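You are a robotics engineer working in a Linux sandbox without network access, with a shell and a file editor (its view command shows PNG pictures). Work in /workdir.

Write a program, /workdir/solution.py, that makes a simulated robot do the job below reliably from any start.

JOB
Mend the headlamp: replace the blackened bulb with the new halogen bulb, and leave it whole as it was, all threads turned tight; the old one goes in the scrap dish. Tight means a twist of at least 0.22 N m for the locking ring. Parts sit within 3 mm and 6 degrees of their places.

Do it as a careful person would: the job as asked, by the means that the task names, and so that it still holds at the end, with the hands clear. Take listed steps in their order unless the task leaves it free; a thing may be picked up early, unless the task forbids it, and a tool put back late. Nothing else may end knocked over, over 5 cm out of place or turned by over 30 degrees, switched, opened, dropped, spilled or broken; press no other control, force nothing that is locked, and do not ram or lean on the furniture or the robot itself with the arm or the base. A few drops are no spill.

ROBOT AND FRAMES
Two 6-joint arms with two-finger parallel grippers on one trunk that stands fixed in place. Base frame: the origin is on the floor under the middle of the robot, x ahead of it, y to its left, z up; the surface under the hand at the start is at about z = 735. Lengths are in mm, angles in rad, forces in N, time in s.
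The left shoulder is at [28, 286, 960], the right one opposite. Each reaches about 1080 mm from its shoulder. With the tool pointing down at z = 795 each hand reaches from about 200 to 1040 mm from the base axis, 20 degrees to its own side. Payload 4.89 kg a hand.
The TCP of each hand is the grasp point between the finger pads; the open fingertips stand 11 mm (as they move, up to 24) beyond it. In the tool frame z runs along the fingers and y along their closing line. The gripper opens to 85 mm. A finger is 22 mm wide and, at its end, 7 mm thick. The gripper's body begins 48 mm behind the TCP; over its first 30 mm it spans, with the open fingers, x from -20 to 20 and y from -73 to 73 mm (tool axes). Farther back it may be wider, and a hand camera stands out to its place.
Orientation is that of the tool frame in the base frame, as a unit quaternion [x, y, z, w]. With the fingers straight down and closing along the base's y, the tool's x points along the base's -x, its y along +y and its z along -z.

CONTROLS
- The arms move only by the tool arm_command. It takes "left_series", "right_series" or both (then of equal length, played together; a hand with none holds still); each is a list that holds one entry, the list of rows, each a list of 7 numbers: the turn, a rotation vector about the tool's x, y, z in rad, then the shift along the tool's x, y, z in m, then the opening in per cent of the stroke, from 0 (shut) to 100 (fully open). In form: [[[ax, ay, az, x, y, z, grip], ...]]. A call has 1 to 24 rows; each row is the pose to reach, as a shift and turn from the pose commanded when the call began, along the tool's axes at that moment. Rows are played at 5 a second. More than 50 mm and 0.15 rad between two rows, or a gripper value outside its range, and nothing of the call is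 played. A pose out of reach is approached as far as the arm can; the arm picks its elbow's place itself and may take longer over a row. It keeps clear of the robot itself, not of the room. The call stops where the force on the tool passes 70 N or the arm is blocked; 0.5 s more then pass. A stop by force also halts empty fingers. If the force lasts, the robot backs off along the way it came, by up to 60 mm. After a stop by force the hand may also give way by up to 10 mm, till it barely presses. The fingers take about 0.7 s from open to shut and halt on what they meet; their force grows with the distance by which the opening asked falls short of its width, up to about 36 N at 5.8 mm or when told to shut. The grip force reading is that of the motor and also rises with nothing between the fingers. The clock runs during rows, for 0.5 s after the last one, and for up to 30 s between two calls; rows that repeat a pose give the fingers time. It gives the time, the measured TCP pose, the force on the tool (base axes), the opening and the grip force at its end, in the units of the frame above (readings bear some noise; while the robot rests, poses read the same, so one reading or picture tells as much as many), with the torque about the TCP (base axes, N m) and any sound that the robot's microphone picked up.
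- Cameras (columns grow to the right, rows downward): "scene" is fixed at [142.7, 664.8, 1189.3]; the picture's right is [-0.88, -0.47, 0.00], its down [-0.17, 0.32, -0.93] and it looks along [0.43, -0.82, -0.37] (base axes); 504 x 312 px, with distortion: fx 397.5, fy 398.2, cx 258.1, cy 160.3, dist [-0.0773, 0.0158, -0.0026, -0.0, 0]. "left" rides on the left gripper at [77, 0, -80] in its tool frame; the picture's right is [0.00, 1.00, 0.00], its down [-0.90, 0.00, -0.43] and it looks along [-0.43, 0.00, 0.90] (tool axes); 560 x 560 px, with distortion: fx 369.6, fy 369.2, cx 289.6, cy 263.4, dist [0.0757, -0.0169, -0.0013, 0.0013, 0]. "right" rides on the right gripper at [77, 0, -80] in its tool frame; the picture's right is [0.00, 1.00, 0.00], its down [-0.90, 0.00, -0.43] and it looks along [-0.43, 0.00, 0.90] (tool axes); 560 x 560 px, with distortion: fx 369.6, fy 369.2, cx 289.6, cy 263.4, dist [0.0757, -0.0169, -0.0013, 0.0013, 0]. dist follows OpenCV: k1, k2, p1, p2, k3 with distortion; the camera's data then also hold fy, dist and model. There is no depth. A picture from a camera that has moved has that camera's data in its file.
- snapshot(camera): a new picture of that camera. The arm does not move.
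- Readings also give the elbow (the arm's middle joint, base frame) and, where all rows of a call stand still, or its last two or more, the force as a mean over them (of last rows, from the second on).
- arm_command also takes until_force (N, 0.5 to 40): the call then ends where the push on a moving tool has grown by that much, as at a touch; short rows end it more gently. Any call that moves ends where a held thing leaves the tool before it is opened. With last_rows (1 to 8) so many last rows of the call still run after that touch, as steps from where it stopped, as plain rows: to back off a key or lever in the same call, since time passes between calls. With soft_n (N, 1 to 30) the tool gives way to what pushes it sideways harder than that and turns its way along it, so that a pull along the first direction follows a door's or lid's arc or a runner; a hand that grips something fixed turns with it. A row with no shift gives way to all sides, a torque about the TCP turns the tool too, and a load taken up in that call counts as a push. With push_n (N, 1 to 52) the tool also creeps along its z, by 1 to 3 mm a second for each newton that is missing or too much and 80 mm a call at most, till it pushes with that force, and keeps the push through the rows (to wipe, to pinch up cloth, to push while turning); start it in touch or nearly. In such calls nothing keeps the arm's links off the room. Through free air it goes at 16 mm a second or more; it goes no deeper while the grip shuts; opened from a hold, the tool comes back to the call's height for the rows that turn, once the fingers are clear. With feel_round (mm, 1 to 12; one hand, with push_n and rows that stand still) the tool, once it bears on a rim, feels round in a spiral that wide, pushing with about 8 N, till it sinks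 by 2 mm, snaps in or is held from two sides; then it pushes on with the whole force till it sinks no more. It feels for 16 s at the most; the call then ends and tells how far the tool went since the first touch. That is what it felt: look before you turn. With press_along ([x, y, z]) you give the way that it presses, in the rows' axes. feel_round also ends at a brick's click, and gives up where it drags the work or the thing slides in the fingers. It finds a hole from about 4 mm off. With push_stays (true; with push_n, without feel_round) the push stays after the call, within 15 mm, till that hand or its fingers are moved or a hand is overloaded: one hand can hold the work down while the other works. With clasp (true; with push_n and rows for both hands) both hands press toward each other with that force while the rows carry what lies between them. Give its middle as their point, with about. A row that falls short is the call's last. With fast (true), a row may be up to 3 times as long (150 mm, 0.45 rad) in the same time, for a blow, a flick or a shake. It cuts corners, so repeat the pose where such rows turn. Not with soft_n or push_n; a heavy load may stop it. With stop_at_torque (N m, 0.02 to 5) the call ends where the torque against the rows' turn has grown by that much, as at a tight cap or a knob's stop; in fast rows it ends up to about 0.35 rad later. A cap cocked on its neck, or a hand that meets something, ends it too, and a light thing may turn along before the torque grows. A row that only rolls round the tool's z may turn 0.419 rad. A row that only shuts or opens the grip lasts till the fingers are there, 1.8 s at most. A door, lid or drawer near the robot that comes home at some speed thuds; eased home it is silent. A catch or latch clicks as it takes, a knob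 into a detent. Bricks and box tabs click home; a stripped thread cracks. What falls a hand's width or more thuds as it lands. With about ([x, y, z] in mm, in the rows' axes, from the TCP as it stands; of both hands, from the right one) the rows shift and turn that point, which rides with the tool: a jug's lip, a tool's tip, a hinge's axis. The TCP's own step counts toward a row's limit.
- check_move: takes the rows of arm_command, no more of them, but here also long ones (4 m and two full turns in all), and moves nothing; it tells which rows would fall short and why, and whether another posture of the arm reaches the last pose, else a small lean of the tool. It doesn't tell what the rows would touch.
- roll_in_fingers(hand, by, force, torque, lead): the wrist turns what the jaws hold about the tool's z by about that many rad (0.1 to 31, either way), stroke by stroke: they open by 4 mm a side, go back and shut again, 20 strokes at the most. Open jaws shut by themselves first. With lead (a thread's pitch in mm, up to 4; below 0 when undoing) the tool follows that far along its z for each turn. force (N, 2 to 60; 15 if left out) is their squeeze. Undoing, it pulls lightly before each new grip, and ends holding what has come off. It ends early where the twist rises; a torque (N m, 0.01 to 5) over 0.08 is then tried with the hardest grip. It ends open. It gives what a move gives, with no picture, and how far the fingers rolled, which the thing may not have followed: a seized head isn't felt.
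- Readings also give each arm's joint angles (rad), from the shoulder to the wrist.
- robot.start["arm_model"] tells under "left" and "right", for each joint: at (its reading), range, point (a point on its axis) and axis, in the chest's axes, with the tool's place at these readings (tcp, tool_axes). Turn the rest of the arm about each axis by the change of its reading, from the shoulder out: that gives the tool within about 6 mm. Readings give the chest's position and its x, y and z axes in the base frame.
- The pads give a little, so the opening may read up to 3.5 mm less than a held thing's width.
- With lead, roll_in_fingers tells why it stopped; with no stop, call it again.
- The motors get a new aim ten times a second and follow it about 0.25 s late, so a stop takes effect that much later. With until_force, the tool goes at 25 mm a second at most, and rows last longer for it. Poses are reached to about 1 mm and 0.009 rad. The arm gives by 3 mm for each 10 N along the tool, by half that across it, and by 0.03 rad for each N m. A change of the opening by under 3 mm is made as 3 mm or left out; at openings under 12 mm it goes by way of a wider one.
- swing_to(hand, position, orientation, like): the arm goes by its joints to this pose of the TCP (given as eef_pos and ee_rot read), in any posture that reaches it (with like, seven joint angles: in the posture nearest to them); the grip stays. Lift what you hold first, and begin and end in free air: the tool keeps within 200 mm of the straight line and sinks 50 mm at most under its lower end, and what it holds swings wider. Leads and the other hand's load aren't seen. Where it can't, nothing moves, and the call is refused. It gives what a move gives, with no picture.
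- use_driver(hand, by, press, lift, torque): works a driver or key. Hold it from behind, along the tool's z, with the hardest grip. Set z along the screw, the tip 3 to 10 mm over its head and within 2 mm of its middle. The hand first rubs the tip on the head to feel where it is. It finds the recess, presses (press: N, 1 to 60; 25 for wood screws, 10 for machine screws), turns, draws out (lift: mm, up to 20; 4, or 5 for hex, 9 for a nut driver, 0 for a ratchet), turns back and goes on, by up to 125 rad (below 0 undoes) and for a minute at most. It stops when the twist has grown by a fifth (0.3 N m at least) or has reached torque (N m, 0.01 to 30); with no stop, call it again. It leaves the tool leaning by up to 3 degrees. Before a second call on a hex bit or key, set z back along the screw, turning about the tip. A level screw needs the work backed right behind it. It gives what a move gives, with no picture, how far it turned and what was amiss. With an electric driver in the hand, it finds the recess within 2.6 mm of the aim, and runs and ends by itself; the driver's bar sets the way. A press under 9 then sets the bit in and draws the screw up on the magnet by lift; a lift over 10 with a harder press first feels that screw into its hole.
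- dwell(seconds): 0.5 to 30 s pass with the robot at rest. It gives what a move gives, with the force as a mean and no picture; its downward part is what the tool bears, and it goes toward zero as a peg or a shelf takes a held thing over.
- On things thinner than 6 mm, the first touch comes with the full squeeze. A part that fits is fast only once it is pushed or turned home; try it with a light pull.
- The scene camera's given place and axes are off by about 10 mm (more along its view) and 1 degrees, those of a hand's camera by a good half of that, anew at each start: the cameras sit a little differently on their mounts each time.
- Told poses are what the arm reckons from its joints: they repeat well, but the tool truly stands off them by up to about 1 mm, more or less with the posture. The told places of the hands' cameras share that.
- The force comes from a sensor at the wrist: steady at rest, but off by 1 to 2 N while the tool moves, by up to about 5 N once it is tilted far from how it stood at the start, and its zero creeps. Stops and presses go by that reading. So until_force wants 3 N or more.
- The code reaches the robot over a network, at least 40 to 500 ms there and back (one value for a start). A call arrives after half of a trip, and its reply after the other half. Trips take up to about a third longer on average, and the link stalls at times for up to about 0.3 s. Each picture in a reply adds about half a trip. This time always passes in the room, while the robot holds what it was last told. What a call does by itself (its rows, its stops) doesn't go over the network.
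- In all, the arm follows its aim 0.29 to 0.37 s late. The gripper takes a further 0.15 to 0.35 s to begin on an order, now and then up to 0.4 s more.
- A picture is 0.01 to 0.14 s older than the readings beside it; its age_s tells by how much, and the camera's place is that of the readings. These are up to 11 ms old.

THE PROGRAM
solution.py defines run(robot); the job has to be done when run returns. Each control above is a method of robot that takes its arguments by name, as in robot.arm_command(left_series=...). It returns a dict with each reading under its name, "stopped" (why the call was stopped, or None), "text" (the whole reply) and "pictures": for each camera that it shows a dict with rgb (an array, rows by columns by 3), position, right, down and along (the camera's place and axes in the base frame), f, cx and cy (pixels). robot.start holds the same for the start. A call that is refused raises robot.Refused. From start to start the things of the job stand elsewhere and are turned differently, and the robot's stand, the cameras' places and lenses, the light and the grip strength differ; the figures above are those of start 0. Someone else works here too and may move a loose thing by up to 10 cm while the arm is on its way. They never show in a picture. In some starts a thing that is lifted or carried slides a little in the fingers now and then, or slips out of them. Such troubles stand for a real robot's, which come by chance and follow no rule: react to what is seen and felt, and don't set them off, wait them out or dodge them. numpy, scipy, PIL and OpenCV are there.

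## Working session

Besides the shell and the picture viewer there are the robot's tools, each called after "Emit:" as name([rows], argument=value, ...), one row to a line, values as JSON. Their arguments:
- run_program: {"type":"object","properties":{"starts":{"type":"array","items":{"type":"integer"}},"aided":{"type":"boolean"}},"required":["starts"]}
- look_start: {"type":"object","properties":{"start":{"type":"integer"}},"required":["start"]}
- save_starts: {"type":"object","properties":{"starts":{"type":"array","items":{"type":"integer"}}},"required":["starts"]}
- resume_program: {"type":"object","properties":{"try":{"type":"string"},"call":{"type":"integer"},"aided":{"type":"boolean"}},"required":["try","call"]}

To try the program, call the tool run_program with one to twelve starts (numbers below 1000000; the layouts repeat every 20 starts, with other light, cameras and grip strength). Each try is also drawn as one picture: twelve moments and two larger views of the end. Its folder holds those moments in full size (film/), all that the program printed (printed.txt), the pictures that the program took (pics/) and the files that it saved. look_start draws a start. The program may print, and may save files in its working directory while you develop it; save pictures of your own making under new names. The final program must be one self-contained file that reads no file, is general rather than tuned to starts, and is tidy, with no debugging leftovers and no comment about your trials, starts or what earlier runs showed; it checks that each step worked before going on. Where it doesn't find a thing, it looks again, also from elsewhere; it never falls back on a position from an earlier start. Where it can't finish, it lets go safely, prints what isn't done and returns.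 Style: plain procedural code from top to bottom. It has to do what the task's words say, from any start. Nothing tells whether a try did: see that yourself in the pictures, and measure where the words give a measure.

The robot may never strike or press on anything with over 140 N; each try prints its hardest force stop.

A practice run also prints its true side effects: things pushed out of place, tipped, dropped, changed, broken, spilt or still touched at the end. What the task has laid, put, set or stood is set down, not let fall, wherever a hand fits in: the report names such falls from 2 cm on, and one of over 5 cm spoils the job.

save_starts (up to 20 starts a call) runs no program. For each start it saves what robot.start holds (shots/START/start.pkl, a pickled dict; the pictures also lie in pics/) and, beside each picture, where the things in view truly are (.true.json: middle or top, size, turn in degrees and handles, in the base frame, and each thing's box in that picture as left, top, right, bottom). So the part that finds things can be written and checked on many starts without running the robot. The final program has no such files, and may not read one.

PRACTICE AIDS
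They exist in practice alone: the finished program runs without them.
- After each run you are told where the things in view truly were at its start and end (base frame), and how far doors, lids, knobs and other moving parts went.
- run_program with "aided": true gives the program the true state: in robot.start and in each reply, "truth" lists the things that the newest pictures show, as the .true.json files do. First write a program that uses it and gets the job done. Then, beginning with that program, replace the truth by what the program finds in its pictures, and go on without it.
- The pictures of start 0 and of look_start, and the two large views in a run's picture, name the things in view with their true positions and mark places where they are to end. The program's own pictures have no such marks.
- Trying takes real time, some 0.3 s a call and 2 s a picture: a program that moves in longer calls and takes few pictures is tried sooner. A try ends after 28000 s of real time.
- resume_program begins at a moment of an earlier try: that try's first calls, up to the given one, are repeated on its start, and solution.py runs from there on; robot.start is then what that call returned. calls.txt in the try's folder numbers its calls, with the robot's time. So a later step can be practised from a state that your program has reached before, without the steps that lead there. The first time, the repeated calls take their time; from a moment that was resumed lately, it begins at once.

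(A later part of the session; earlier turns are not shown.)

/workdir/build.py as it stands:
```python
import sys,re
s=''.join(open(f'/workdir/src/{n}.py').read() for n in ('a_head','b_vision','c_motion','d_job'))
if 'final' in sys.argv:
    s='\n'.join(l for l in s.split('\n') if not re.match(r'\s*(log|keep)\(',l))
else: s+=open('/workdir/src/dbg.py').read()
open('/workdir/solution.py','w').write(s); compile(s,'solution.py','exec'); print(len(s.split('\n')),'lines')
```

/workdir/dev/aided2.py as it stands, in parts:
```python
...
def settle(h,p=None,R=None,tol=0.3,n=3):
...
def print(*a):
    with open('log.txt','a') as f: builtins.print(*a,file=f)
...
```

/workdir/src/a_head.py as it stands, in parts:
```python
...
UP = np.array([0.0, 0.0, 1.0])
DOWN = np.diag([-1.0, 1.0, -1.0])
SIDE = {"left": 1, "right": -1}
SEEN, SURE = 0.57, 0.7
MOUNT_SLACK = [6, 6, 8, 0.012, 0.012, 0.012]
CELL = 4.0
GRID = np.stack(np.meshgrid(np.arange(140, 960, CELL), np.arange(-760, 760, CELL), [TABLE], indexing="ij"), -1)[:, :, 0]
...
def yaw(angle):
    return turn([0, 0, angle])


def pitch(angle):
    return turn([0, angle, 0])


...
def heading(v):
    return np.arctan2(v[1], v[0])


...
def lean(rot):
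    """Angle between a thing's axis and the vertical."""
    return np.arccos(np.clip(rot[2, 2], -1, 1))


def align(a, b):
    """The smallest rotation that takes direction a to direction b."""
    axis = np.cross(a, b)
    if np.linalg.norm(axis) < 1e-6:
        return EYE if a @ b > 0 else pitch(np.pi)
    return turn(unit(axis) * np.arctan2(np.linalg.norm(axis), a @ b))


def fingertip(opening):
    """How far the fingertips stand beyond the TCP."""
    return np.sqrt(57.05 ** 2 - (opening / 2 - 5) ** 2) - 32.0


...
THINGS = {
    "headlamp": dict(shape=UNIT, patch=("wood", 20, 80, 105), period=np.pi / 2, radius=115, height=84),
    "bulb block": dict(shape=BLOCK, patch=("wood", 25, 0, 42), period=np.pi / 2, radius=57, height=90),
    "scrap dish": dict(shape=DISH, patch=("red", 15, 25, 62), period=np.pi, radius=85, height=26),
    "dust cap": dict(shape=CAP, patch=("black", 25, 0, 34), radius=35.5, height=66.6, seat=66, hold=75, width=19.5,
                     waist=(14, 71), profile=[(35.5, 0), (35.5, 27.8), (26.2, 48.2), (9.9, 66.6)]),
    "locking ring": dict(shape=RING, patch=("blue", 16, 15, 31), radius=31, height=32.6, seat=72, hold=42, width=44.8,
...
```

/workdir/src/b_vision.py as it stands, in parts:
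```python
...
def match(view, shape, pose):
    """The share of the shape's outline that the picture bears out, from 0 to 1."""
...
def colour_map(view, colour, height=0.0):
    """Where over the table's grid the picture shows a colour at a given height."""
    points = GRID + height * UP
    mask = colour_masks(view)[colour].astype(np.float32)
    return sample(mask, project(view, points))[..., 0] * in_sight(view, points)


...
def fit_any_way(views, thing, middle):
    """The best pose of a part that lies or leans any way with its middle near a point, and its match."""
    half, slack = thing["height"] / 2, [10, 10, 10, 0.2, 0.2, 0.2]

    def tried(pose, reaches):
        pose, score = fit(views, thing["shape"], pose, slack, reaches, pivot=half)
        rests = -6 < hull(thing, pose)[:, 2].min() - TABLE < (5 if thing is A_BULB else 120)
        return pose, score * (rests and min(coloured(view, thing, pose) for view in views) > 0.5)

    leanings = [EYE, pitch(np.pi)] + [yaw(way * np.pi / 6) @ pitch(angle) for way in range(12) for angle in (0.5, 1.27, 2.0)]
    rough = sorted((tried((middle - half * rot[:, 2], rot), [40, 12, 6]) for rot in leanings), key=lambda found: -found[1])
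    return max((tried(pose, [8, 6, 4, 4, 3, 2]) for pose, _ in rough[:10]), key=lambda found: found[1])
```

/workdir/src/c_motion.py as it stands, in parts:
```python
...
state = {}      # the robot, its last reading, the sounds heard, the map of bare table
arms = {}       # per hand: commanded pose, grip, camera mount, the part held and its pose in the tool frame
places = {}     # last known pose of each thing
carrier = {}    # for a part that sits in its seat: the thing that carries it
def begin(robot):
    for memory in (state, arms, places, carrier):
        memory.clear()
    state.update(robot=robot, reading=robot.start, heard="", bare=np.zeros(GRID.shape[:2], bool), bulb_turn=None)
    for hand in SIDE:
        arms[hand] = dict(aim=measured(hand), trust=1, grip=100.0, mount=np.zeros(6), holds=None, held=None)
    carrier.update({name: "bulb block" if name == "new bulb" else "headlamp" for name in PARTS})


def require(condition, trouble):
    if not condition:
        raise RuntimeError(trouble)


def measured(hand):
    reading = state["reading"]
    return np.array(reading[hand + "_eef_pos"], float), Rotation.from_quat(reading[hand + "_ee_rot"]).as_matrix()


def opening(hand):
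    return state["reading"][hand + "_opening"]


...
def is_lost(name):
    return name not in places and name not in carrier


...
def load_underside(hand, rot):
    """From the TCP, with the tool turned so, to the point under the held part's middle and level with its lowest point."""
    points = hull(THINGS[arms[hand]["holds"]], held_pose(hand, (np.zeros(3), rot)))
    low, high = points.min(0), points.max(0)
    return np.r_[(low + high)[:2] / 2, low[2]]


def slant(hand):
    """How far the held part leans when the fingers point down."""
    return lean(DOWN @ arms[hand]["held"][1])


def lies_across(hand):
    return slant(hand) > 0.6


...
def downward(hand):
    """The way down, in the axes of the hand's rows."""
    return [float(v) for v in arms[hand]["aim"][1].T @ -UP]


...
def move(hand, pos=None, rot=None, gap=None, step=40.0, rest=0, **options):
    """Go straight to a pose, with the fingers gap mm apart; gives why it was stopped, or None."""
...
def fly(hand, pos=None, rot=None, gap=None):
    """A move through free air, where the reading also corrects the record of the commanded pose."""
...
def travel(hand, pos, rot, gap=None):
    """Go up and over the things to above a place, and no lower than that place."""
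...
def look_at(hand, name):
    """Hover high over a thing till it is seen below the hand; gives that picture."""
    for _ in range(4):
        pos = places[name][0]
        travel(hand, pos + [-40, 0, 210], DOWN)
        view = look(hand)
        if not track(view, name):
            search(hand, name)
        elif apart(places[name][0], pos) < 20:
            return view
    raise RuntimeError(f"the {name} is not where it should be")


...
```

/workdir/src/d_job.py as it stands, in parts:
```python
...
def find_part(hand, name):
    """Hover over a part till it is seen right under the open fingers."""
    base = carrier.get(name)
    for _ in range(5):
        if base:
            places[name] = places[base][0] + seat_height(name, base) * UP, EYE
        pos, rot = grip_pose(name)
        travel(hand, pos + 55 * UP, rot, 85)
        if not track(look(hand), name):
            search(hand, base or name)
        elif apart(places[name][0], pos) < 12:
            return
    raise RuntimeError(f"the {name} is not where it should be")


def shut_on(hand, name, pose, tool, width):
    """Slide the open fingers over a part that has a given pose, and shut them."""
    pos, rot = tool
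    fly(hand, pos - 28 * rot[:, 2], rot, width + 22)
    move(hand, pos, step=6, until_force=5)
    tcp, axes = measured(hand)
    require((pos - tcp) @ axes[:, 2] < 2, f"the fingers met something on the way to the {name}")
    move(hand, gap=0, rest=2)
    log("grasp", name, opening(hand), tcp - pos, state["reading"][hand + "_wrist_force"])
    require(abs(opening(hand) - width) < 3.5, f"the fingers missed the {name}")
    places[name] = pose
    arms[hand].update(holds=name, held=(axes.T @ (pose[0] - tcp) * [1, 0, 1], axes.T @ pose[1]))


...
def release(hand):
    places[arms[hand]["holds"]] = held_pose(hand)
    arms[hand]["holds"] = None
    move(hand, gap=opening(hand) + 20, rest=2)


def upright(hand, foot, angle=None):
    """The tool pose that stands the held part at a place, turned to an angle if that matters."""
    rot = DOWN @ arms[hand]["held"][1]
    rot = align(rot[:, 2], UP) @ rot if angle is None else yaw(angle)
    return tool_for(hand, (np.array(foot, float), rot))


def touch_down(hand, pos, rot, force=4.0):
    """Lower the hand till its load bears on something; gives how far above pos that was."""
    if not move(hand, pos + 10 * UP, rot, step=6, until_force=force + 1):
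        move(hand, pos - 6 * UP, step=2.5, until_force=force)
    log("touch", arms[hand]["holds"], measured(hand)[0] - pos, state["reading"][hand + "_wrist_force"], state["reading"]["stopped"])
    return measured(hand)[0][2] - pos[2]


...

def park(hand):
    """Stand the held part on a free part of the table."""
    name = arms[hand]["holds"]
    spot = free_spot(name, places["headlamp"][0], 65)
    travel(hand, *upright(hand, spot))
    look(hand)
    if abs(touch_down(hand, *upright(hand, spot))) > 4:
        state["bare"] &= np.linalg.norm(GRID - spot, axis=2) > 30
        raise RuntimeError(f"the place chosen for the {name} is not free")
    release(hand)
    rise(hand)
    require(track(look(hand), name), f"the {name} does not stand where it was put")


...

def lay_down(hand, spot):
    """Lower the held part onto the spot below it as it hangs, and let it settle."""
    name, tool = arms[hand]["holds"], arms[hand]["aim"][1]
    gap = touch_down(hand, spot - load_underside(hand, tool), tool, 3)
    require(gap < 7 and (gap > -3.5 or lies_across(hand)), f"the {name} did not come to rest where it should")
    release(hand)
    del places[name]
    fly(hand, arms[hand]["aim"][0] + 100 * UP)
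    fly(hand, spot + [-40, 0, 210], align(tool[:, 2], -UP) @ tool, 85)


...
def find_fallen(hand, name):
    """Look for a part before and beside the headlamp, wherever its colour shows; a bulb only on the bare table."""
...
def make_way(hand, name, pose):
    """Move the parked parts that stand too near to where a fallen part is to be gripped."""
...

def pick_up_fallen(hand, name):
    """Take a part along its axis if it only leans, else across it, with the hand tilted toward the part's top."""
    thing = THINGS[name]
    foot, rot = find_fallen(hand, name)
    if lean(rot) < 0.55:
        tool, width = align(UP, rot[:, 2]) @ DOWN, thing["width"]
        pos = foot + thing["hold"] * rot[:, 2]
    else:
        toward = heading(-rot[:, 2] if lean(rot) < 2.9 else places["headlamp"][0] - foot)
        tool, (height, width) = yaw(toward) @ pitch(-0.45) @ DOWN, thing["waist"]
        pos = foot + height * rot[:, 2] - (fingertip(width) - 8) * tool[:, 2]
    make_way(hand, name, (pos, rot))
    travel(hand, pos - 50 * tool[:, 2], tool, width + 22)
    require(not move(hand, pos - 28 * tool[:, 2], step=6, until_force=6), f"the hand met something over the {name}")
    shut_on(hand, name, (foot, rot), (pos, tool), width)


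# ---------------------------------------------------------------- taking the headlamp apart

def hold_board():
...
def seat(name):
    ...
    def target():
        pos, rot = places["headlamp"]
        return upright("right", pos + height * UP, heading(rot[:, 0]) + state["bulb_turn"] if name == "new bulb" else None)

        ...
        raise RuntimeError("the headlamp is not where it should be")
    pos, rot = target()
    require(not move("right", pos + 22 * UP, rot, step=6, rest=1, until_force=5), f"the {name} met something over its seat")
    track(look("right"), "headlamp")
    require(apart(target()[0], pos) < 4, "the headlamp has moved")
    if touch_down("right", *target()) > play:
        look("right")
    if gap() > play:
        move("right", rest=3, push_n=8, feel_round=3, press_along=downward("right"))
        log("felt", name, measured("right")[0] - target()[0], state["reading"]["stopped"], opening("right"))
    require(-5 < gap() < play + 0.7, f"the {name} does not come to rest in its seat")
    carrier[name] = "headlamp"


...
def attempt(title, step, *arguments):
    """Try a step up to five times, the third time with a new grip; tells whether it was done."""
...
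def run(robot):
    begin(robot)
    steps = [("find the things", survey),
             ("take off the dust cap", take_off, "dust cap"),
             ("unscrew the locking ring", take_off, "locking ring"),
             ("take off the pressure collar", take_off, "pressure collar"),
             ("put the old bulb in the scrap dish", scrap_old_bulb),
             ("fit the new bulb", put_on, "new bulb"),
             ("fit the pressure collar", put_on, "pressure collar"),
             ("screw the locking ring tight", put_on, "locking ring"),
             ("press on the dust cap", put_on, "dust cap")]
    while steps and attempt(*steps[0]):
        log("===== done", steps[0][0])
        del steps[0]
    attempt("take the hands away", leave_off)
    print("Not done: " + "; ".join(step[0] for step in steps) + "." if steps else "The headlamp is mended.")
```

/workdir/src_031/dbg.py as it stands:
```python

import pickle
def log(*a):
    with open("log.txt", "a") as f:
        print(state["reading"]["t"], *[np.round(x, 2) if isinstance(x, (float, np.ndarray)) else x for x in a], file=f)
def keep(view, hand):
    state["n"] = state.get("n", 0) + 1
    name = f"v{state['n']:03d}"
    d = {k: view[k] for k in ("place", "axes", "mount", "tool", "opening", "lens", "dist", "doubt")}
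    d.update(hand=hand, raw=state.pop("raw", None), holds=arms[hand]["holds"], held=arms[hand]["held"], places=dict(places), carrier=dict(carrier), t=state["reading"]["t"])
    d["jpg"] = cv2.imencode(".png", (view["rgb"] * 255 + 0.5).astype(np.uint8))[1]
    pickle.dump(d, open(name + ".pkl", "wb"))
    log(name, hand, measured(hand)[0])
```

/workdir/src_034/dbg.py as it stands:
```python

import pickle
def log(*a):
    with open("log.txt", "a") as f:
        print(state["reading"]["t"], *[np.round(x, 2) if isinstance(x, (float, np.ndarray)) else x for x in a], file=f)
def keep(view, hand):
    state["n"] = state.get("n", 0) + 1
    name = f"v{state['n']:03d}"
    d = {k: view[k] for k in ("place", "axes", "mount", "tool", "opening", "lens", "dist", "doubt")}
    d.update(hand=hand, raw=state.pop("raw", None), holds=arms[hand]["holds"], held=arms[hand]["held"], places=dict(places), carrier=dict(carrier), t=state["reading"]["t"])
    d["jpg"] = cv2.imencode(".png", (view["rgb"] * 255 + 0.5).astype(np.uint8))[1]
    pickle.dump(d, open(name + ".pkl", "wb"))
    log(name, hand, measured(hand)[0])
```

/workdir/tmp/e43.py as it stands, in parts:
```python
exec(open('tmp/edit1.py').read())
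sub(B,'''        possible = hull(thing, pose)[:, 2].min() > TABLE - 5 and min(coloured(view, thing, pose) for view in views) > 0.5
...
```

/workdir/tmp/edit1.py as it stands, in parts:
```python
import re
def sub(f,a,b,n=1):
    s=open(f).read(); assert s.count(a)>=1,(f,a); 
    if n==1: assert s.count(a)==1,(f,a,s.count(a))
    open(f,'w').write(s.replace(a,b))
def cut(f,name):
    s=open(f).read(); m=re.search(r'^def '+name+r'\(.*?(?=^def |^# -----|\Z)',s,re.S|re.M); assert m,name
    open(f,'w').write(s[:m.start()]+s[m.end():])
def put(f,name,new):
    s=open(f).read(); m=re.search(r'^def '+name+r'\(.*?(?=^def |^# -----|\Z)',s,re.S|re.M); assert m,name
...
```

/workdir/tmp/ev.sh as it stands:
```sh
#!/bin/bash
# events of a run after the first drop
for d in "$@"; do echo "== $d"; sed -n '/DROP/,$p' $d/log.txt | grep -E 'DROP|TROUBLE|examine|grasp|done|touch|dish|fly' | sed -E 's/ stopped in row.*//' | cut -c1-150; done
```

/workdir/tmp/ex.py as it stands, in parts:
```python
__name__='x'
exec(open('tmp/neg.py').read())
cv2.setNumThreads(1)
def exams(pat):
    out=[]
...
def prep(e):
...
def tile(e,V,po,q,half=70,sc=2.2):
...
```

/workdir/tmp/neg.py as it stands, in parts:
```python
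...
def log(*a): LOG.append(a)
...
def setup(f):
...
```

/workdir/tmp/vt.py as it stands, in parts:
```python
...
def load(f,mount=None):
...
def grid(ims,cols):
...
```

```bash
cd /workdir && sed -n '/done unscrew/,/done take off the pressure/p' runs/039_start11/log.txt | cut -c1-190; awk '$2>200 && $2<232' runs/039_start11/calls.txt; tmp/ev.sh runs/039_start11 runs/039_start4 runs/039_start6 | awk '!(/examine/ && $0 ~ / 0\.[0-2][0-9]* \[/) && !/dish/' | head -120
```

```text
219.7 ===== done unscrew the locking ring
221.8 v025 right [415.4 -35.6 901.6]
221.8 track headlamp 0.83 [414.85 -35.46 735.  ] -0.06
221.8 track pressure collar 0.89 [415.28 -35.46 816.77] 0.0
223.1 v026 right [415.3 -35.9 893.7]
223.1 track headlamp 0.83 [414.58 -35.4  735.  ] -0.11
223.1 track pressure collar 0.88 [414.99 -35.41 816.77] 0.0
228.8 grasp pressure collar 32.3 [ 0.31 -0.19  0.43] [0.3, -0.5, -0.4]
232.3 in hand pressure collar 0.87 [ 0.2  -0.18 18.43] [ 0.22 -0.23]
232.3 v027 right [336.4 232.5 891. ]
239.0 TROUBLE take off the pressure collar the pressure collar slipped out of the fingers
245.7 v028 right [414.6 -35.3 900.2]
245.7 track headlamp 0.67 [414.63 -35.35 735.  ] -0.02
245.7 track pressure collar 0.37 [414.94 -35.61 816.98] 0.0
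249.2 v029 right [ 300.4 -295.2 1149.5]
251.2 v030 right [ 299.4  -95.2 1149.4]
253.2 v031 right [ 300.2  104.6 1150.3]
256.1 v032 right [332.3 169.8 891.7]
257.6 v033 right [331.3 269.9 891.2]
257.6 examine pressure collar 0.85 [332. 220. 745.] [333.22 220.96 734.96] 0.9 -0.4
269.3 grasp pressure collar 32.3 [-0.16 -0.28  0.24] [0.1, 0.0, 1.1]
272.1 in hand pressure collar 0.83 [-1.35 -0.16 18.24] [0.09 0.11]
272.1 v034 right [335.5 232.1 891.4]
279.5 touch pressure collar [ 0.62 -0.03  0.06] [-1.8, -0.1, 0.9] stopped in row 7 (right hand): the force on the tool changed by as much as was asked; the commanded pose now lies on the row
283.0 v035 right [335.2 232.2 891.5]
283.0 track pressure collar 0.83 [335.39 231.89 735.  ] 0.0
283.0 ===== done take off the pressure collar
71 201.1 s roll_in_fingers
72 202.4 s arm_command
73 207.1 s arm_command
74 208.9 s arm_command
75 209.0 s snapshot
76 214.4 s arm_command
77 216.1 s arm_command
78 218.2 s arm_command
79 219.7 s arm_command
80 219.8 s snapshot
81 221.8 s arm_command
82 221.9 s snapshot
83 223.1 s arm_command
84 223.2 s snapshot
85 224.5 s arm_command
86 226.3 s arm_command
87 228.8 s arm_command
88 230.1 s arm_command
== runs/039_start11
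305.4 DROP old bulb [434.37  99.16 922.08]
328.9 examine old bulb 0.66 [404. 108. 753.] [432.15 125.96 740.19] 70.43 0.66
339.7 grasp dust cap 19.5 [-0.13 -0.28  0.1 ] [0.4, -0.9, 0.5]
351.0 touch dust cap [ 1.14 -0.59 -0.2 ] [0.2, -0.5, 1.2]
367.0 grasp old bulb 0.0 [-0.03 -0.59  0.66] [-1.3, 0.1, 1.9]
390.6 examine old bulb 0.62 [416. 112. 753.] [459.42 148.75 741.06] 73.24 -0.45
403.6 grasp old bulb 22.7 [ 0.12 -0.47  0.25] [-1.7, 0.1, 1.9]
417.7 touch old bulb [0.15 0.06 3.76] [0.5, -1.3, 0.5]
440.4 grasp new bulb 23.0 [-0.06 -0.24  0.29] [-0.3, 0.0, -0.9]
445.3 DROP new bulb [ 413.57 -150.01  923.5 ]
447.5 TROUBLE fit the new bulb the new bulb slipped out of the fingers
467.8 examine new bulb 0.53 [ 456. -176.  753.] [ 396.16 -152.31  740.05] 71.91 -0.19
472.4 examine new bulb 0.52 [ 432. -164.  753.] [ 396.25 -152.48  739.49] 72.12 -0.96
494.4 TROUBLE fit the new bulb the hand met something over the new bulb
519.5 examine new bulb 0.52 [ 452. -176.  753.] [ 395.84 -152.39  739.89] 73.2 -1.63
524.1 examine new bulb 0.54 [ 428. -164.  753.] [ 396.06 -152.53  739.64] 71.57 -0.27
551.0 grasp new bulb 22.7 [ 0.06  0.45 -0.26] [-1.0, -0.1, -1.0]
567.1 touch new bulb [ 0.31  0.05 10.71] [1.6, -1.2, 0.5]
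567.1 TROUBLE fit the new bulb the new bulb did not come to rest where it should
583.8 touch new bulb [ 0.04  0.24 10.72] [1.6, -0.8, 0.3]
583.8 TROUBLE fit the new bulb the new bulb did not come to rest where it should
597.7 TROUBLE fit the new bulb the new bulb slipped out of the fingers
== runs/039_start4
296.1 DROP old bulb [444.46 153.54 923.01]
333.0 examine old bulb 0.36 [464. 140. 753.] [466.06 115.85 735.66] 70.12 -3.82
338.8 examine old bulb 0.4 [488. 164. 753.] [462.87 115.45 735.99] 71.95 -4.26
360.5 grasp old bulb 23.2 [-0.29  0.03  0.03] [-0.5, 0.4, -0.4]
379.7 touch old bulb [ 0.36 -0.24 -3.46] [0.1, -0.8, 0.0]
407.1 grasp new bulb 23.6 [ 0.15 -0.01  0.2 ] [-0.2, -0.5, 0.8]
413.2 DROP new bulb [ 440.2  -133.29  923.3 ]
415.9 TROUBLE fit the new bulb the new bulb slipped out of the fingers
442.3 examine new bulb 0.6 [ 416. -148.  753.] [ 457.6  -134.58  740.35] 73.0 -0.96
455.1 grasp dust cap 19.2 [-0.02 -0.18  0.2 ] [-0.6, -0.3, 1.1]
461.4 DROP dust cap [ 328.94 -137.7   918.32]
464.0 TROUBLE fit the new bulb the dust cap slipped out of the fingers
490.2 examine new bulb 0.58 [ 412. -152.  753.] [ 457.76 -135.18  740.08] 72.79 -1.03
505.9 grasp new bulb 22.8 [-0.47 -0.11  0.51] [1.2, 0.2, 1.3]
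523.8 touch new bulb [ 0.6  -0.05  0.53] [1.6, 0.9, 0.9]
543.7 grasp new bulb 23.6 [ 0.04 -0.23 -0.02] [0.0, -0.6, 1.6]
558.8 touch new bulb [-0.07 -0.26 -0.58] [0.0, 0.0, 2.6]
564.4 ===== done fit the new bulb
577.8 grasp pressure collar 32.0 [-0.1  -0.01 -0.5 ] [0.4, -0.4, 0.9]
590.6 touch pressure collar [-0.02  0.2   0.2 ] [0.2, 0.3, 2.0]
595.8 ===== done fit the pressure collar
608.2 grasp locking ring 44.8 [-0.16  0.02  0.4 ] [-0.4, -0.8, 3.7]
614.3 DROP locking ring [376.36 144.99 928.04]
617.3 TROUBLE screw the locking ring tight the locking ring slipped out of the fingers
638.5 examine locking ring 0.82 [380. 160. 745.] [379.49 160.56 735.32] 0.14 0.24
654.1 grasp locking ring 44.8 [ 0.26 -0.07  0.18] [0.3, -0.2, 1.5]
666.4 touch locking ring [-0.11 -0.12  0.82] [0.4, 0.3, 1.3]
751.0 ===== done screw the locking ring tight
770.9 examine dust cap 0.73 [ 312. -184.  760.] [ 318.4  -166.52  780.3 ] 114.09 1.63
780.9 fly right 60.25 [ 308.82 -193.39  807.19] [ 307.2 -198.6  867.2] [-0.059, -0.417, 0.0, 2.773, 2.491, 1.138, -1.253]
782.1 fly right 60.25 [ 308.82 -193.39  807.19] [ 307.2 -198.6  867.2] [-0.059, -0.417, 0.0, 2.773, 2.491, 1.138, -1.253]
782.1 TROUBLE press on the dust cap the right hand did not get where it was sent
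808.0 examine dust cap 0.7 [ 312. -180.  790.] [ 318.36 -166.5   780.64] 113.74 2.04
818.4 fly right 59.44 [ 308.67 -193.37  807.61] [ 307.2 -198.7  866.8] [-0.058, -0.415, 0.0, 2.773, 2.496, 1.141, -1.253]
819.6 fly right 59.44 [ 308.67 -193.37  807.61] [ 307.2 -198.7  866.8] [-0.058, -0.415, 0.0, 2.773, 2.496, 1.141, -1.253]
819.6 TROUBLE press on the dust cap the right hand did not get where it was sent
845.5 examine dust cap 0.75 [ 312. -184.  760.] [ 318.46 -166.55  780.46] 114.16 1.78
855.7 fly right 58.65 [ 308.87 -193.42  807.33] [ 307.  -198.9  865.7] [-0.059, -0.412, 0.0, 2.777, 2.501, 1.138, -1.258]
856.9 fly right 58.65 [ 308.87 -193.42  807.33] [ 307.  -198.9  865.7] [-0.059, -0.412, 0.0, 2.777, 2.501, 1.138, -1.258]
856.9 TROUBLE press on the dust cap the right hand did not get where it was sent
883.0 examine dust cap 0.71 [ 312. -184.  775.] [ 318.45 -166.58  780.15] 113.92 1.52
893.0 fly right 59.24 [ 308.85 -193.47  807.08] [ 307.5 -198.4  866.1] [-0.049, -0.41, 0.0, 2.772, 2.503, 1.148, -1.243]
894.3 fly right 59.24 [ 308.85 -193.47  807.08] [ 307.5 -198.4  866.1] [-0.049, -0.41, 0.0, 2.773, 2.505, 1.148, -1.243]
894.3 TROUBLE press on the dust cap the right hand did not get where it was sent
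920.8 examine dust cap 0.74 [ 312. -184.  760.] [ 318.34 -166.61  780.43] 113.99 1.78
930.9 fly right 58.4 [ 308.75 -193.49  807.34] [ 307.1 -198.5  865.5] [-0.063, -0.41, 0.0, 2.777, 2.498, 1.133, -1.262]
932.1 fly right 58.4 [ 308.75 -193.49  807.34] [ 307.1 -198.5  865.5] [-0.063, -0.41, 0.0, 2.777, 2.498, 1.133, -1.262]
932.1 TROUBLE press on the dust cap the right hand did not get where it was sent
== runs/039_start6
303.3 DROP old bulb [543.23  49.96 923.03]
341.7 examine old bulb 0.39 [564.  60. 753.] [548.64  32.05 742.59] 73.61 0.69
371.3 grasp old bulb 23.2 [-0.   -0.52  0.15] [-0.5, 1.6, 0.0]
391.9 touch old bulb [ 0.19 -0.31 -5.47] [0.1, -0.4, 2.5] None
419.8 grasp new bulb 23.2 [ 0.39  0.13 -0.1 ] [-0.6, -0.3, 0.4]
425.9 DROP new bulb [ 547.73 -220.41  923.  ]
428.2 TROUBLE fit the new bulb the new bulb slipped out of the fingers
455.6 examine new bulb 0.48 [ 580. -192.  753.] [ 538.82 -216.01  740.25] 71.93 -0.01
461.8 examine new bulb 0.46 [ 556. -204.  753.] [ 539.1  -216.27  740.39] 70.98 0.77
490.5 TROUBLE fit the new bulb the fingers met something on the way to the new bulb
521.2 examine new bulb 0.48 [ 576. -192.  753.] [ 538.4  -216.41  741.  ] 72.9 -0.22
534.0 examine new bulb 0.44 [ 552. -204.  753.] [ 539.86 -216.38  739.25] 70.11 -0.24
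556.1 TROUBLE fit the new bulb the fingers met something on the way to the new bulb
587.3 examine new bulb 0.5 [ 584. -192.  753.] [ 538.86 -216.21  740.88] 72.26 0.29
593.8 examine new bulb 0.46 [ 560. -200.  753.] [ 538.3  -216.44  741.44] 72.32 0.8
622.9 TROUBLE fit the new bulb the fingers met something on the way to the new bulb
654.1 examine new bulb 0.49 [ 580. -192.  753.] [ 538.97 -216.44  740.56] 72.26 -0.03
660.5 examine new bulb 0.47 [ 556. -204.  753.] [ 539.73 -216.48  739.35] 70.97 -0.26
688.9 TROUBLE fit the new bulb the fingers met something on the way to the new bulb
```

```bash
cd /workdir && awk '$2>228 && $2<246' runs/039_start11/calls.txt; cp solution.py tmp/sol_039.py; cat > solution.py <<'EOF'
def run(robot):
    print("\n".join(l for l in robot.start["text"].split("\n") if not l.startswith(("left", "chest"))))
EOF
```

```text
87 228.8 s arm_command
88 230.1 s arm_command
89 232.3 s arm_command
90 232.4 s snapshot
91 237.4 s arm_command
92 239.0 s dwell
93 240.2 s arm_command
94 241.9 s arm_command
95 243.4 s arm_command
96 245.7 s arm_command
97 245.7 s snapshot
```

Emit:
resume_program(try="039_start11", call=91)

```text
start 11: the program ran to its end; ended at 237 s after 0 calls; force stops 0; side effects: none; picture: runs/040_start11/film.png
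truly, at the start (base frame, mm): headlamp unit middle [415.0, -35.0, 777.0], turned -90.0 degrees; halogen bulb middle [414.0, -226.0, 785.0], turned -110.0 degrees; rubber dust cap middle [415.0, -35.0, 835.0], turned -90.0 degrees; scrap dish top [495.0, 232.0, 739.0], turned -97.0 degrees; headlamp leaflet middle [703.0, -79.0, 868.0], turned -94.0 degrees; scrap dish middle [495.0, 232.0, 748.0], turned -97.0 degrees; bulb block middle [413.0, -226.0, 764.0], turned -110.0 degrees; teal work t-shirt middle [704.0, 396.0, 778.0], its own corners (two of the hem, then the upper outer ends) [[579.0, 395.0, 744.0], [727.0, 409.0, 742.0], [613.0, 282.0, 737.0], [622.0, 457.0, 736.0]], the middle of its top edge [841.0, 365.0, 742.0], 14% lying open
truly, at the end (base frame, mm): headlamp unit middle [415.0, -35.0, 777.0], turned -90.0 degrees; pressure collar middle [334.0, 221.0, 744.0], turned -87.0 degrees; rubber dust cap middle [349.0, 133.0, 768.0], turned -90.0 degrees; blackened bulb middle [416.0, -34.0, 803.0], turned -90.0 degrees; scrap dish top [495.0, 232.0, 739.0], turned -97.0 degrees; scrap dish middle [495.0, 232.0, 748.0], turned -97.0 degrees; teal work t-shirt middle [704.0, 396.0, 778.0], its own corners (two of the hem, then the upper outer ends) [[579.0, 395.0, 744.0], [727.0, 409.0, 742.0], [613.0, 282.0, 737.0], [622.0, 457.0, 736.0]], the middle of its top edge [841.0, 365.0, 742.0], 14% lying open; stem parts board middle [635.0, 425.0, 534.0], turned -90.0 degrees
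t: 237.4
right_eef_pos: [336.6, 232.4, 781.0]
right_ee_rot: [0.001, 1.0, -0.003, -0.002]
right_wrist_force: [0.4, -0.6, 0.6]
right_ft_torque: [0.08, 0.05, 0.01]
right_opening: 21.1
right_gripper_force: 0.0
right_joint angles: [0.979, 0.756, 0.0, 1.492, 2.243, 1.571, 0.981]
right_elbow: [217.0, -174.2, 1269.0]
right joints allow a turn about the tool's z of: [1.92, -4.014]
stopped in row 19 (right hand): the held thing left the tool; the commanded pose is now the measured one
```

```bash
cd /workdir && cat > tmp/e44.py <<'EOF'
exec(open('tmp/edit1.py').read())
put(D,'pick_up_fallen','''
def pick_up_fallen(hand, name):
    """Take a part along its axis if it only leans, else across it: tilted toward its top or, where that failed, from above."""
    thing = THINGS[name]
    foot, rot = find_fallen(hand, name)
    if lean(rot) < 0.55:
        tool, width = align(UP, rot[:, 2]) @ DOWN, thing["width"]
        pos = foot + thing["hold"] * rot[:, 2]
    else:
        toward = heading(-rot[:, 2] if lean(rot) < 2.9 else places["headlamp"][0] - foot)
        tool, (height, width) = yaw(toward) @ pitch(0 if state["cramped"] else -0.45) @ DOWN, thing["waist"]
        pos = foot + height * rot[:, 2] - (fingertip(width) - 8) * tool[:, 2]
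    make_way(hand, name, (pos, rot))
    state["cramped"] = True
    travel(hand, pos - 50 * tool[:, 2], tool, width + 22)
    require(not move(hand, pos - 28 * tool[:, 2], step=6, until_force=6), f"the hand met something over the {name}")
    shut_on(hand, name, (foot, rot), (pos, tool), width)
    state["cramped"] = False
''')
sub(C,'bulb_turn=None)','bulb_turn=None,\n                 cramped=False)')
put(D,'lay_down','''
def feel_in(hand):
    """Feel round for the hole under a part that has come to bear on its rim."""
    move(hand, rest=3, push_n=8, feel_round=3, press_along=downward(hand))
    log("felt", arms[hand]["holds"], measured(hand)[0], state["reading"]["stopped"], opening(hand))


def lay_down(hand, spot):
    """Lower the held part onto the spot below it as it hangs, and let it settle."""
    name, tool = arms[hand]["holds"], arms[hand]["aim"][1]
    pos = spot - load_underside(hand, tool)
    if 5 < touch_down(hand, pos, tool, 3) < 20 and name == "new bulb":
        feel_in(hand)
    gap = measured(hand)[0][2] - pos[2]
    require(gap < 7 and (gap > -3.5 or lies_across(hand)), f"the {name} did not come to rest where it should")
    release(hand)
    del places[name]
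    fly(hand, arms[hand]["aim"][0] + 100 * UP)
    fly(hand, spot + [-40, 0, 210], align(tool[:, 2], -UP) @ tool, 85)
''')
sub(D,'''        move("right", rest=3, push_n=8, feel_round=3, press_along=downward("right"))
        log("felt", name, measured("right")[0] - target()[0], state["reading"]["stopped"], opening("right"))
''','''        feel_in("right")
''')
sub(D,'''    for _ in range(4):
        fallen = is_lost(name)''','''    for _ in range(5):
        fallen = is_lost(name)''')
EOF
python3 tmp/e44.py && cat > tmp/resume.py <<'EOF'
# usage: resume.py run_dir time first_step [lost part]   -> solution.py that goes on from that moment
import sys,subprocess,base64,zlib
subprocess.run(['python3','build.py'])
__name__='x'; exec(open('tmp/neg.py').read())
d,T,k=sys.argv[1],float(sys.argv[2]),int(sys.argv[3])
L=[l for l in open(d+'/log.txt').read().split('\n') if l and float(l.split()[0])<=T]
bare=np.zeros(GRID.shape[:2],bool); mounts={}
for i,l in enumerate(L):
    m=re.match(r'[\d.]+ (v\d+) (\w+)',l)
    if m:
        f=d+'/'+m[1]+'.pkl'; p=pickle.load(open(f,'rb')); mounts[m[2]]=p['mount']
        if i+1<len(L) and ' search ' in L[i+1]: bare|=colour_map(setup(f),'bare')>0.5
pl,ca=p['places'],p['carrier']
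for n in sys.argv[4:]:
    if n[0]=='+': ca[n[1:]]='headlamp'
    else: pl.pop(n,None); ca.pop(n,None)
blob=base64.b64encode(zlib.compress(pickle.dumps((pl,ca,mounts,bare)))).decode()
s=open('solution.py').read()
s=s.replace('    while steps and attempt(',f'''    import base64, zlib
    pl, ca, mo, bare = pickle.loads(zlib.decompress(base64.b64decode("{blob}")))
    places.update(pl); carrier.clear(); carrier.update(ca); state.update(bare=bare, bulb_turn=0.0)
    for h in mo: arms[h]["mount"] = mo[h]; arms[h]["grip"] = min(100, opening(h) / 0.85)
    del steps[:{k}]
    steps = steps[:1]
    while steps and attempt(''')
open('solution.py','w').write(s)
print(list(pl),ca,[l for l in open(d+'/calls.txt') if float(l.split()[1])<=T][-1])
EOF
python3 tmp/resume.py runs/039_start4 751.0 8 "dust cap"
```

```text
1245 lines
['headlamp', 'scrap dish', 'bulb block', 'pressure collar', 'old bulb', 'new bulb', 'locking ring'] {'new bulb': 'headlamp', 'pressure collar': 'headlamp', 'locking ring': 'headlamp'} 307 751.0 s arm_command
```

Emit:
resume_program(try="039_start4", call=307)

```text
start 4: the program ran to its end; ended at 975 s after 109 calls; force stops 0; side effects: none; picture: runs/041_start4/film.png
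truly, at the start (base frame, mm): 
truly, at the end (base frame, mm): headlamp unit middle [415.0, 15.0, 777.0], turned -90.0 degrees; locking ring middle [415.0, 15.0, 823.0], turned 72.0 degrees; rubber dust cap middle [496.0, -124.0, 765.0], turned -117.0 degrees; blackened bulb middle [519.0, 310.0, 755.0], turned 167.0 degrees; scrap dish top [514.0, 291.0, 739.0], turned -92.0 degrees; scrap dish middle [514.0, 291.0, 748.0], turned -92.0 degrees; bulb block middle [457.0, -233.0, 764.0], turned -65.0 degrees; teal work t-shirt middle [704.0, 446.0, 778.0], its own corners (two of the hem, then the upper outer ends) [[579.0, 445.0, 744.0], [727.0, 459.0, 742.0], [613.0, 332.0, 737.0], [622.0, 507.0, 736.0]], the middle of its top edge [841.0, 415.0, 742.0], 14% lying open
Trying to press on the dust cap: the right hand did not get where it was sent.
Trying to press on the dust cap: the fingers missed the dust cap.
Trying to press on the dust cap: the fingers missed the dust cap.
Trying to press on the dust cap: the fingers missed the dust cap.
Trying to press on the dust cap: the dust cap is nowhere to be seen.
Not done: press on the dust cap.
```

```bash
cd /workdir && grep -vE ' v[0-9]+ |track' runs/041_start4/log.txt | cut -c1-170 && cat > tmp/x3.py <<'EOF'
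exec(open('tmp/ex.py').read())
ims=[]
for e in exams('runs/041_start*')[:6]:
    V=prep(e); po,q=fit_any_way(V,THINGS[e['name']],e['mid'])
    ims.append(tile(e,V,po,q,half=80,sc=1.9))
cv2.imwrite('tmp/o.png',grid(ims,2))
EOF
python3 tmp/x3.py
```

```text
770.2 examine dust cap 0.67 [ 308. -180.  790.] [ 318.31 -166.49  780.62] 113.72 2.02
780.2 fly right 60.9 [ 308.65 -193.37  807.59] [ 306.6 -199.   868.2] [-0.052, -0.421, 0.0, 2.768, 2.485, 1.147, -1.25]
781.4 fly right 60.17 [ 308.65 -193.37  807.59] [ 306.9 -198.7  867.5] [-0.052, -0.417, 0.0, 2.77, 2.492, 1.147, -1.25]
781.4 TROUBLE press on the dust cap the right hand did not get where it was sent
808.0 examine dust cap 0.74 [ 312. -184.  760.] [ 318.42 -166.63  780.36] 114.07 1.7
824.4 grasp dust cap 32.4 [-0.23 -0.14  0.44] [1.3, 1.0, 6.5]
824.4 TROUBLE press on the dust cap the fingers missed the dust cap
851.5 examine dust cap 0.75 [ 332. -152.  745.] [ 339.4  -129.18  780.02] 114.15 1.3
868.8 grasp dust cap 32.0 [-0.02 -0.01  0.29] [0.1, -0.3, 4.5]
868.8 TROUBLE press on the dust cap the fingers missed the dust cap
895.0 examine dust cap 0.7 [ 468. -140.  775.] [ 471.34 -116.21  779.95] 114.4 1.14
912.9 grasp dust cap 32.0 [0.23 0.36 0.22] [-0.6, 0.4, 4.1]
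912.9 TROUBLE press on the dust cap the fingers missed the dust cap
940.0 examine dust cap 0.24 [ 500. -116.  775.] [ 523.1  -106.18  788.92] 119.19 7.54
946.5 examine dust cap 0.23 [ 468. -104.  820.] [ 520.86 -111.87  767.21] 58.25 2.16
953.6 examine dust cap 0.33 [ 532. -128.  745.] [ 508.41 -115.95  754.59] 18.0 8.67
960.4 examine dust cap 0.21 [ 436. -116.  850.] [ 508.8  -114.87  781.07] 56.12 16.83
960.4 TROUBLE press on the dust cap the dust cap is nowhere to be seen
```

View /workdir/tmp/o.png

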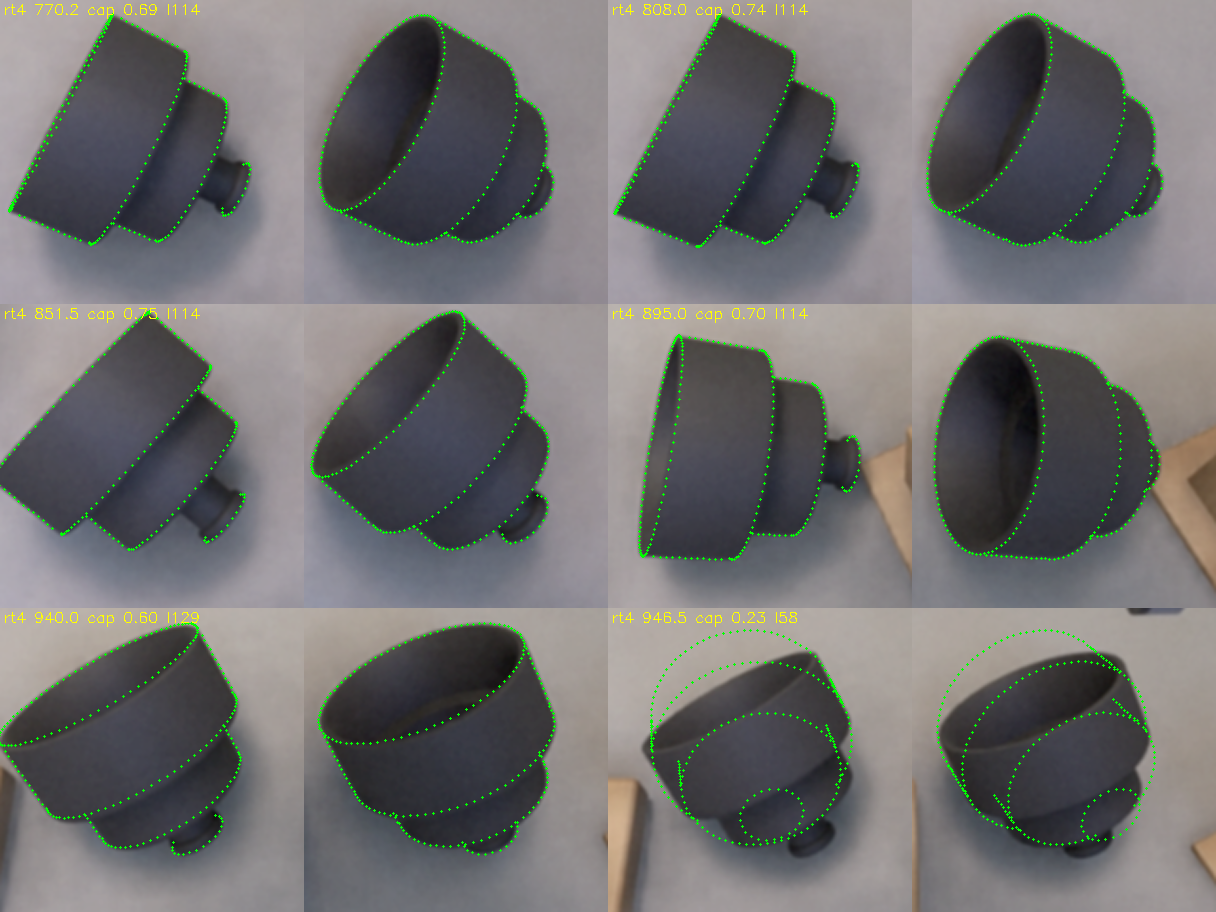

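```bash
cd /workdir && cat > tmp/e45.py <<'EOF'
exec(open('tmp/edit1.py').read())
sub(D,'''    """Slide the open fingers over a part that has a given pose, and shut them."""''','''    """Slide the open fingers over a part that has a given pose, and shut them; the cap's soft skirt is only pinched."""''')
sub(D,'''    move(hand, gap=0, rest=2)
    log("grasp"''','''    move(hand, gap=width if name == "dust cap" and lean(pose[1]) > LEANING else 0, rest=2)
    log("grasp"''')
sub(D,'if lean(rot) < 0.55:','if lean(rot) <= LEANING:')
sub(A,'SEEN, SURE = 0.57, 0.7\n','SEEN, SURE = 0.57, 0.7\nLEANING = 0.55\n')
sub(A,'waist=(14, 71)','waist=(14, 64)')
sub(B,'(0.5, 1.27, 2.0)]','(0.5, 1.27, 1.9, 2.4)]')
EOF
python3 tmp/e45.py && python3 tmp/resume.py runs/039_start4 751.0 8 "dust cap"
```

```text
1246 lines
['headlamp', 'scrap dish', 'bulb block', 'pressure collar', 'old bulb', 'new bulb', 'locking ring'] {'new bulb': 'headlamp', 'pressure collar': 'headlamp', 'locking ring': 'headlamp'} 307 751.0 s arm_command
```

Emit:
resume_program(try="039_start4", call=307)

```text
start 4: the program ran to its end; ended at 1076 s after 147 calls; force stops 0; side effects: none; picture: runs/042_start4/film.png
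truly, at the start (base frame, mm): 
truly, at the end (base frame, mm): headlamp unit middle [415.0, 15.0, 777.0], turned -90.0 degrees; locking ring middle [415.0, 15.0, 823.0], turned 72.0 degrees; rubber dust cap middle [265.0, -158.0, 764.0], turned 49.0 degrees; blackened bulb middle [519.0, 310.0, 755.0], turned 167.0 degrees; scrap dish top [514.0, 291.0, 739.0], turned -92.0 degrees; bulb block middle [457.0, -232.0, 764.0], turned -64.0 degrees; scrap dish middle [514.0, 291.0, 748.0], turned -92.0 degrees; headlamp leaflet middle [731.0, 3.0, 868.0], turned -88.0 degrees; teal work t-shirt middle [704.0, 446.0, 778.0], its own corners (two of the hem, then the upper outer ends) [[579.0, 445.0, 744.0], [727.0, 459.0, 742.0], [613.0, 332.0, 737.0], [622.0, 507.0, 736.0]], the middle of its top edge [841.0, 415.0, 742.0], 14% lying open
Trying to press on the dust cap: the right hand did not get where it was sent.
Trying to press on the dust cap: the dust cap did not come to rest where it should.
Trying to press on the dust cap: the dust cap did not come to rest where it should.
Trying to press on the dust cap: the dust cap did not come to rest where it should.
Trying to press on the dust cap: the dust cap did not come to rest where it should.
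Trying to take the hands away: the dust cap did not come to rest where it should.
Trying to take the hands away: the dust cap did not come to rest where it should.
Trying to take the hands away: the dust cap did not come to rest where it should.
Trying to take the hands away: the dust cap did not come to rest where it should.
Trying to take the hands away: the dust cap did not come to rest where it should.
Not done: press on the dust cap.
```

```bash
cd /workdir && grep -vE ' v[0-9]+ |track' runs/042_start4/log.txt | sed -E 's/ stopped in row.*//' | cut -c1-170
```

```text
770.2 examine dust cap 0.72 [ 312. -184.  760.] [ 318.17 -166.55  780.76] 113.8 2.13
780.4 fly right 58.27 [ 308.23 -194.28  809.55] [ 306.2 -199.   867.6] [-0.059, -0.422, 0.0, 2.773, 2.484, 1.14, -1.253]
781.6 fly right 58.27 [ 308.23 -194.28  809.55] [ 306.2 -199.   867.6] [-0.059, -0.422, 0.0, 2.773, 2.484, 1.14, -1.253]
781.6 TROUBLE press on the dust cap the right hand did not get where it was sent
808.0 examine dust cap 0.71 [ 312. -184.  775.] [ 318.41 -166.55  780.38] 113.85 1.74
824.3 grasp dust cap 64.8 [0.21 0.   0.12] [0.0, 0.1, 0.6]
842.8 touch dust cap [-0.17 -0.04 -5.61] [0.6, 0.9, 0.3] None
871.4 examine dust cap 0.86 [ 284. -172.  775.] [ 271.67 -166.08  786.68] 127.59 1.52
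889.6 grasp dust cap 64.0 [-0.46 -0.41  0.02] [-0.7, 0.2, 0.4]
907.7 touch dust cap [-1.000e-02 -3.100e-01  1.804e+01] [1.9, 0.4, 1.1]
907.7 TROUBLE press on the dust cap the dust cap did not come to rest where it should
926.4 touch dust cap [ 0.78  0.21 15.93] [1.4, 0.4, 2.0]
926.4 TROUBLE press on the dust cap the dust cap did not come to rest where it should
945.1 touch dust cap [ 0.36 -0.   16.35] [1.9, 0.3, 0.9]
945.1 TROUBLE press on the dust cap the dust cap did not come to rest where it should
963.7 touch dust cap [-0.42 -0.27 20.35] [1.8, 0.1, -0.2]
963.7 TROUBLE press on the dust cap the dust cap did not come to rest where it should
985.3 touch dust cap [ 3.800e-01 -1.000e-02  1.585e+01] [1.8, -0.1, 0.8]
985.3 TROUBLE take the hands away the dust cap did not come to rest where it should
1008.5 touch dust cap [ 1.1   0.62 15.65] [2.8, -0.9, 5.4]
1008.5 TROUBLE take the hands away the dust cap did not come to rest where it should
1028.6 touch dust cap [ 0.68  0.21 12.23] [2.2, 2.0, 0.1]
1028.6 TROUBLE take the hands away the dust cap did not come to rest where it should
1052.1 touch dust cap [ 0.98  0.61 12.83] [4.3, -1.5, 3.8]
1052.1 TROUBLE take the hands away the dust cap did not come to rest where it should
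1075.3 touch dust cap [ 0.16 -0.59 16.76] [2.3, 0.2, 0.5]
1075.3 TROUBLE take the hands away the dust cap did not come to rest where it should
```

```bash
cd /workdir && cat > tmp/e46.py <<'EOF'
exec(open('tmp/edit1.py').read())
sub(D,'''and shut them; the cap's soft skirt is only pinched."""''','''and shut them; the cap's soft skirt gives in the grip."""''')
sub(D,'''    move(hand, gap=width if name == "dust cap" and lean(pose[1]) > LEANING else 0, rest=2)
''','''    move(hand, gap=0, rest=2)
''')
sub(D,'''    require(abs(opening(hand) - width) < 3.5, f"the fingers missed the {name}")
''','''    give = 50 if name == "dust cap" and lean(pose[1]) > LEANING else 3.5
    require(-give < opening(hand) - width < 3.5, f"the fingers missed the {name}")
''')
sub(D,'arms[hand].update(holds=name, held=','arms[hand].update(holds=name, width=width, held=')
sub(D,'move(hand, gap=opening(hand) + 20, rest=2)','move(hand, gap=arms[hand]["width"] + 20, rest=2)')
sub(C,'mount=np.zeros(6), holds=None, held=None)','mount=np.zeros(6), holds=None, width=0.0, held=None)')
sub(C,'the part held and its pose in the tool frame','the part held, its width and its pose in the tool frame')
sub(C,'return slant(hand) > 0.6','return slant(hand) > LEANING')
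sub(A,'waist=(14, 64)','waist=(14, 71)')
sub(D,'''    if abs(touch_down(hand, *upright(hand, spot))) > 4:
        state["bare"] &= np.linalg.norm(GRID - spot, axis=2) > 30
        raise RuntimeError(f"the place chosen for the {name} is not free")
    release(hand)
''','''    let_go_at(hand, spot, abs(touch_down(hand, *upright(hand, spot))) < 4)
''')
sub(D,'''    require(gap < 7 and (gap > -3.5 or lies_across(hand)), f"the {name} did not come to rest where it should")
    release(hand)
''','''    let_go_at(hand, spot, gap < 7 and (gap > -3.5 or lies_across(hand)))
''')
sub(D,'''def park(hand):''','''def let_go_at(hand, spot, rests):
    """Release a part if it rests on the spot, or else count that spot as taken."""
    if not rests:
        state["bare"] &= np.linalg.norm(GRID - spot, axis=2) > 30
        raise RuntimeError(f"the {arms[hand]['holds']} did not come to rest where it should")
    release(hand)


def park(hand):''')
EOF
python3 tmp/e46.py && python3 tmp/resume.py runs/039_start4 751.0 8 "dust cap"
```

```text
1251 lines
['headlamp', 'scrap dish', 'bulb block', 'pressure collar', 'old bulb', 'new bulb', 'locking ring'] {'new bulb': 'headlamp', 'pressure collar': 'headlamp', 'locking ring': 'headlamp'} 307 751.0 s arm_command
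```

Emit:
resume_program(try="039_start4", call=307)

```text
start 4: the program ran to its end; ended at 1032 s after 135 calls; force stops 0; side effects: none; picture: runs/043_start4/film.png
truly, at the start (base frame, mm): 
truly, at the end (base frame, mm): headlamp unit middle [415.0, 15.0, 777.0], turned -90.0 degrees; locking ring middle [415.0, 15.0, 823.0], turned 72.0 degrees; rubber dust cap middle [392.0, -204.0, 764.0], turned 156.0 degrees; blackened bulb middle [519.0, 310.0, 755.0], turned 167.0 degrees; scrap dish top [514.0, 291.0, 739.0], turned -92.0 degrees; scrap dish middle [514.0, 291.0, 748.0], turned -92.0 degrees; bulb block middle [459.0, -232.0, 764.0], turned -63.0 degrees; teal work t-shirt middle [704.0, 446.0, 778.0], its own corners (two of the hem, then the upper outer ends) [[579.0, 445.0, 744.0], [727.0, 459.0, 742.0], [613.0, 332.0, 737.0], [622.0, 507.0, 736.0]], the middle of its top edge [841.0, 415.0, 742.0], 14% lying open
Trying to press on the dust cap: the right hand did not get where it was sent.
Trying to press on the dust cap: the fingers met something on the way to the dust cap.
Trying to press on the dust cap: the fingers met something on the way to the dust cap.
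Trying to press on the dust cap: the fingers met something on the way to the dust cap.
Trying to press on the dust cap: the fingers met something on the way to the dust cap.
Not done: press on the dust cap.
```

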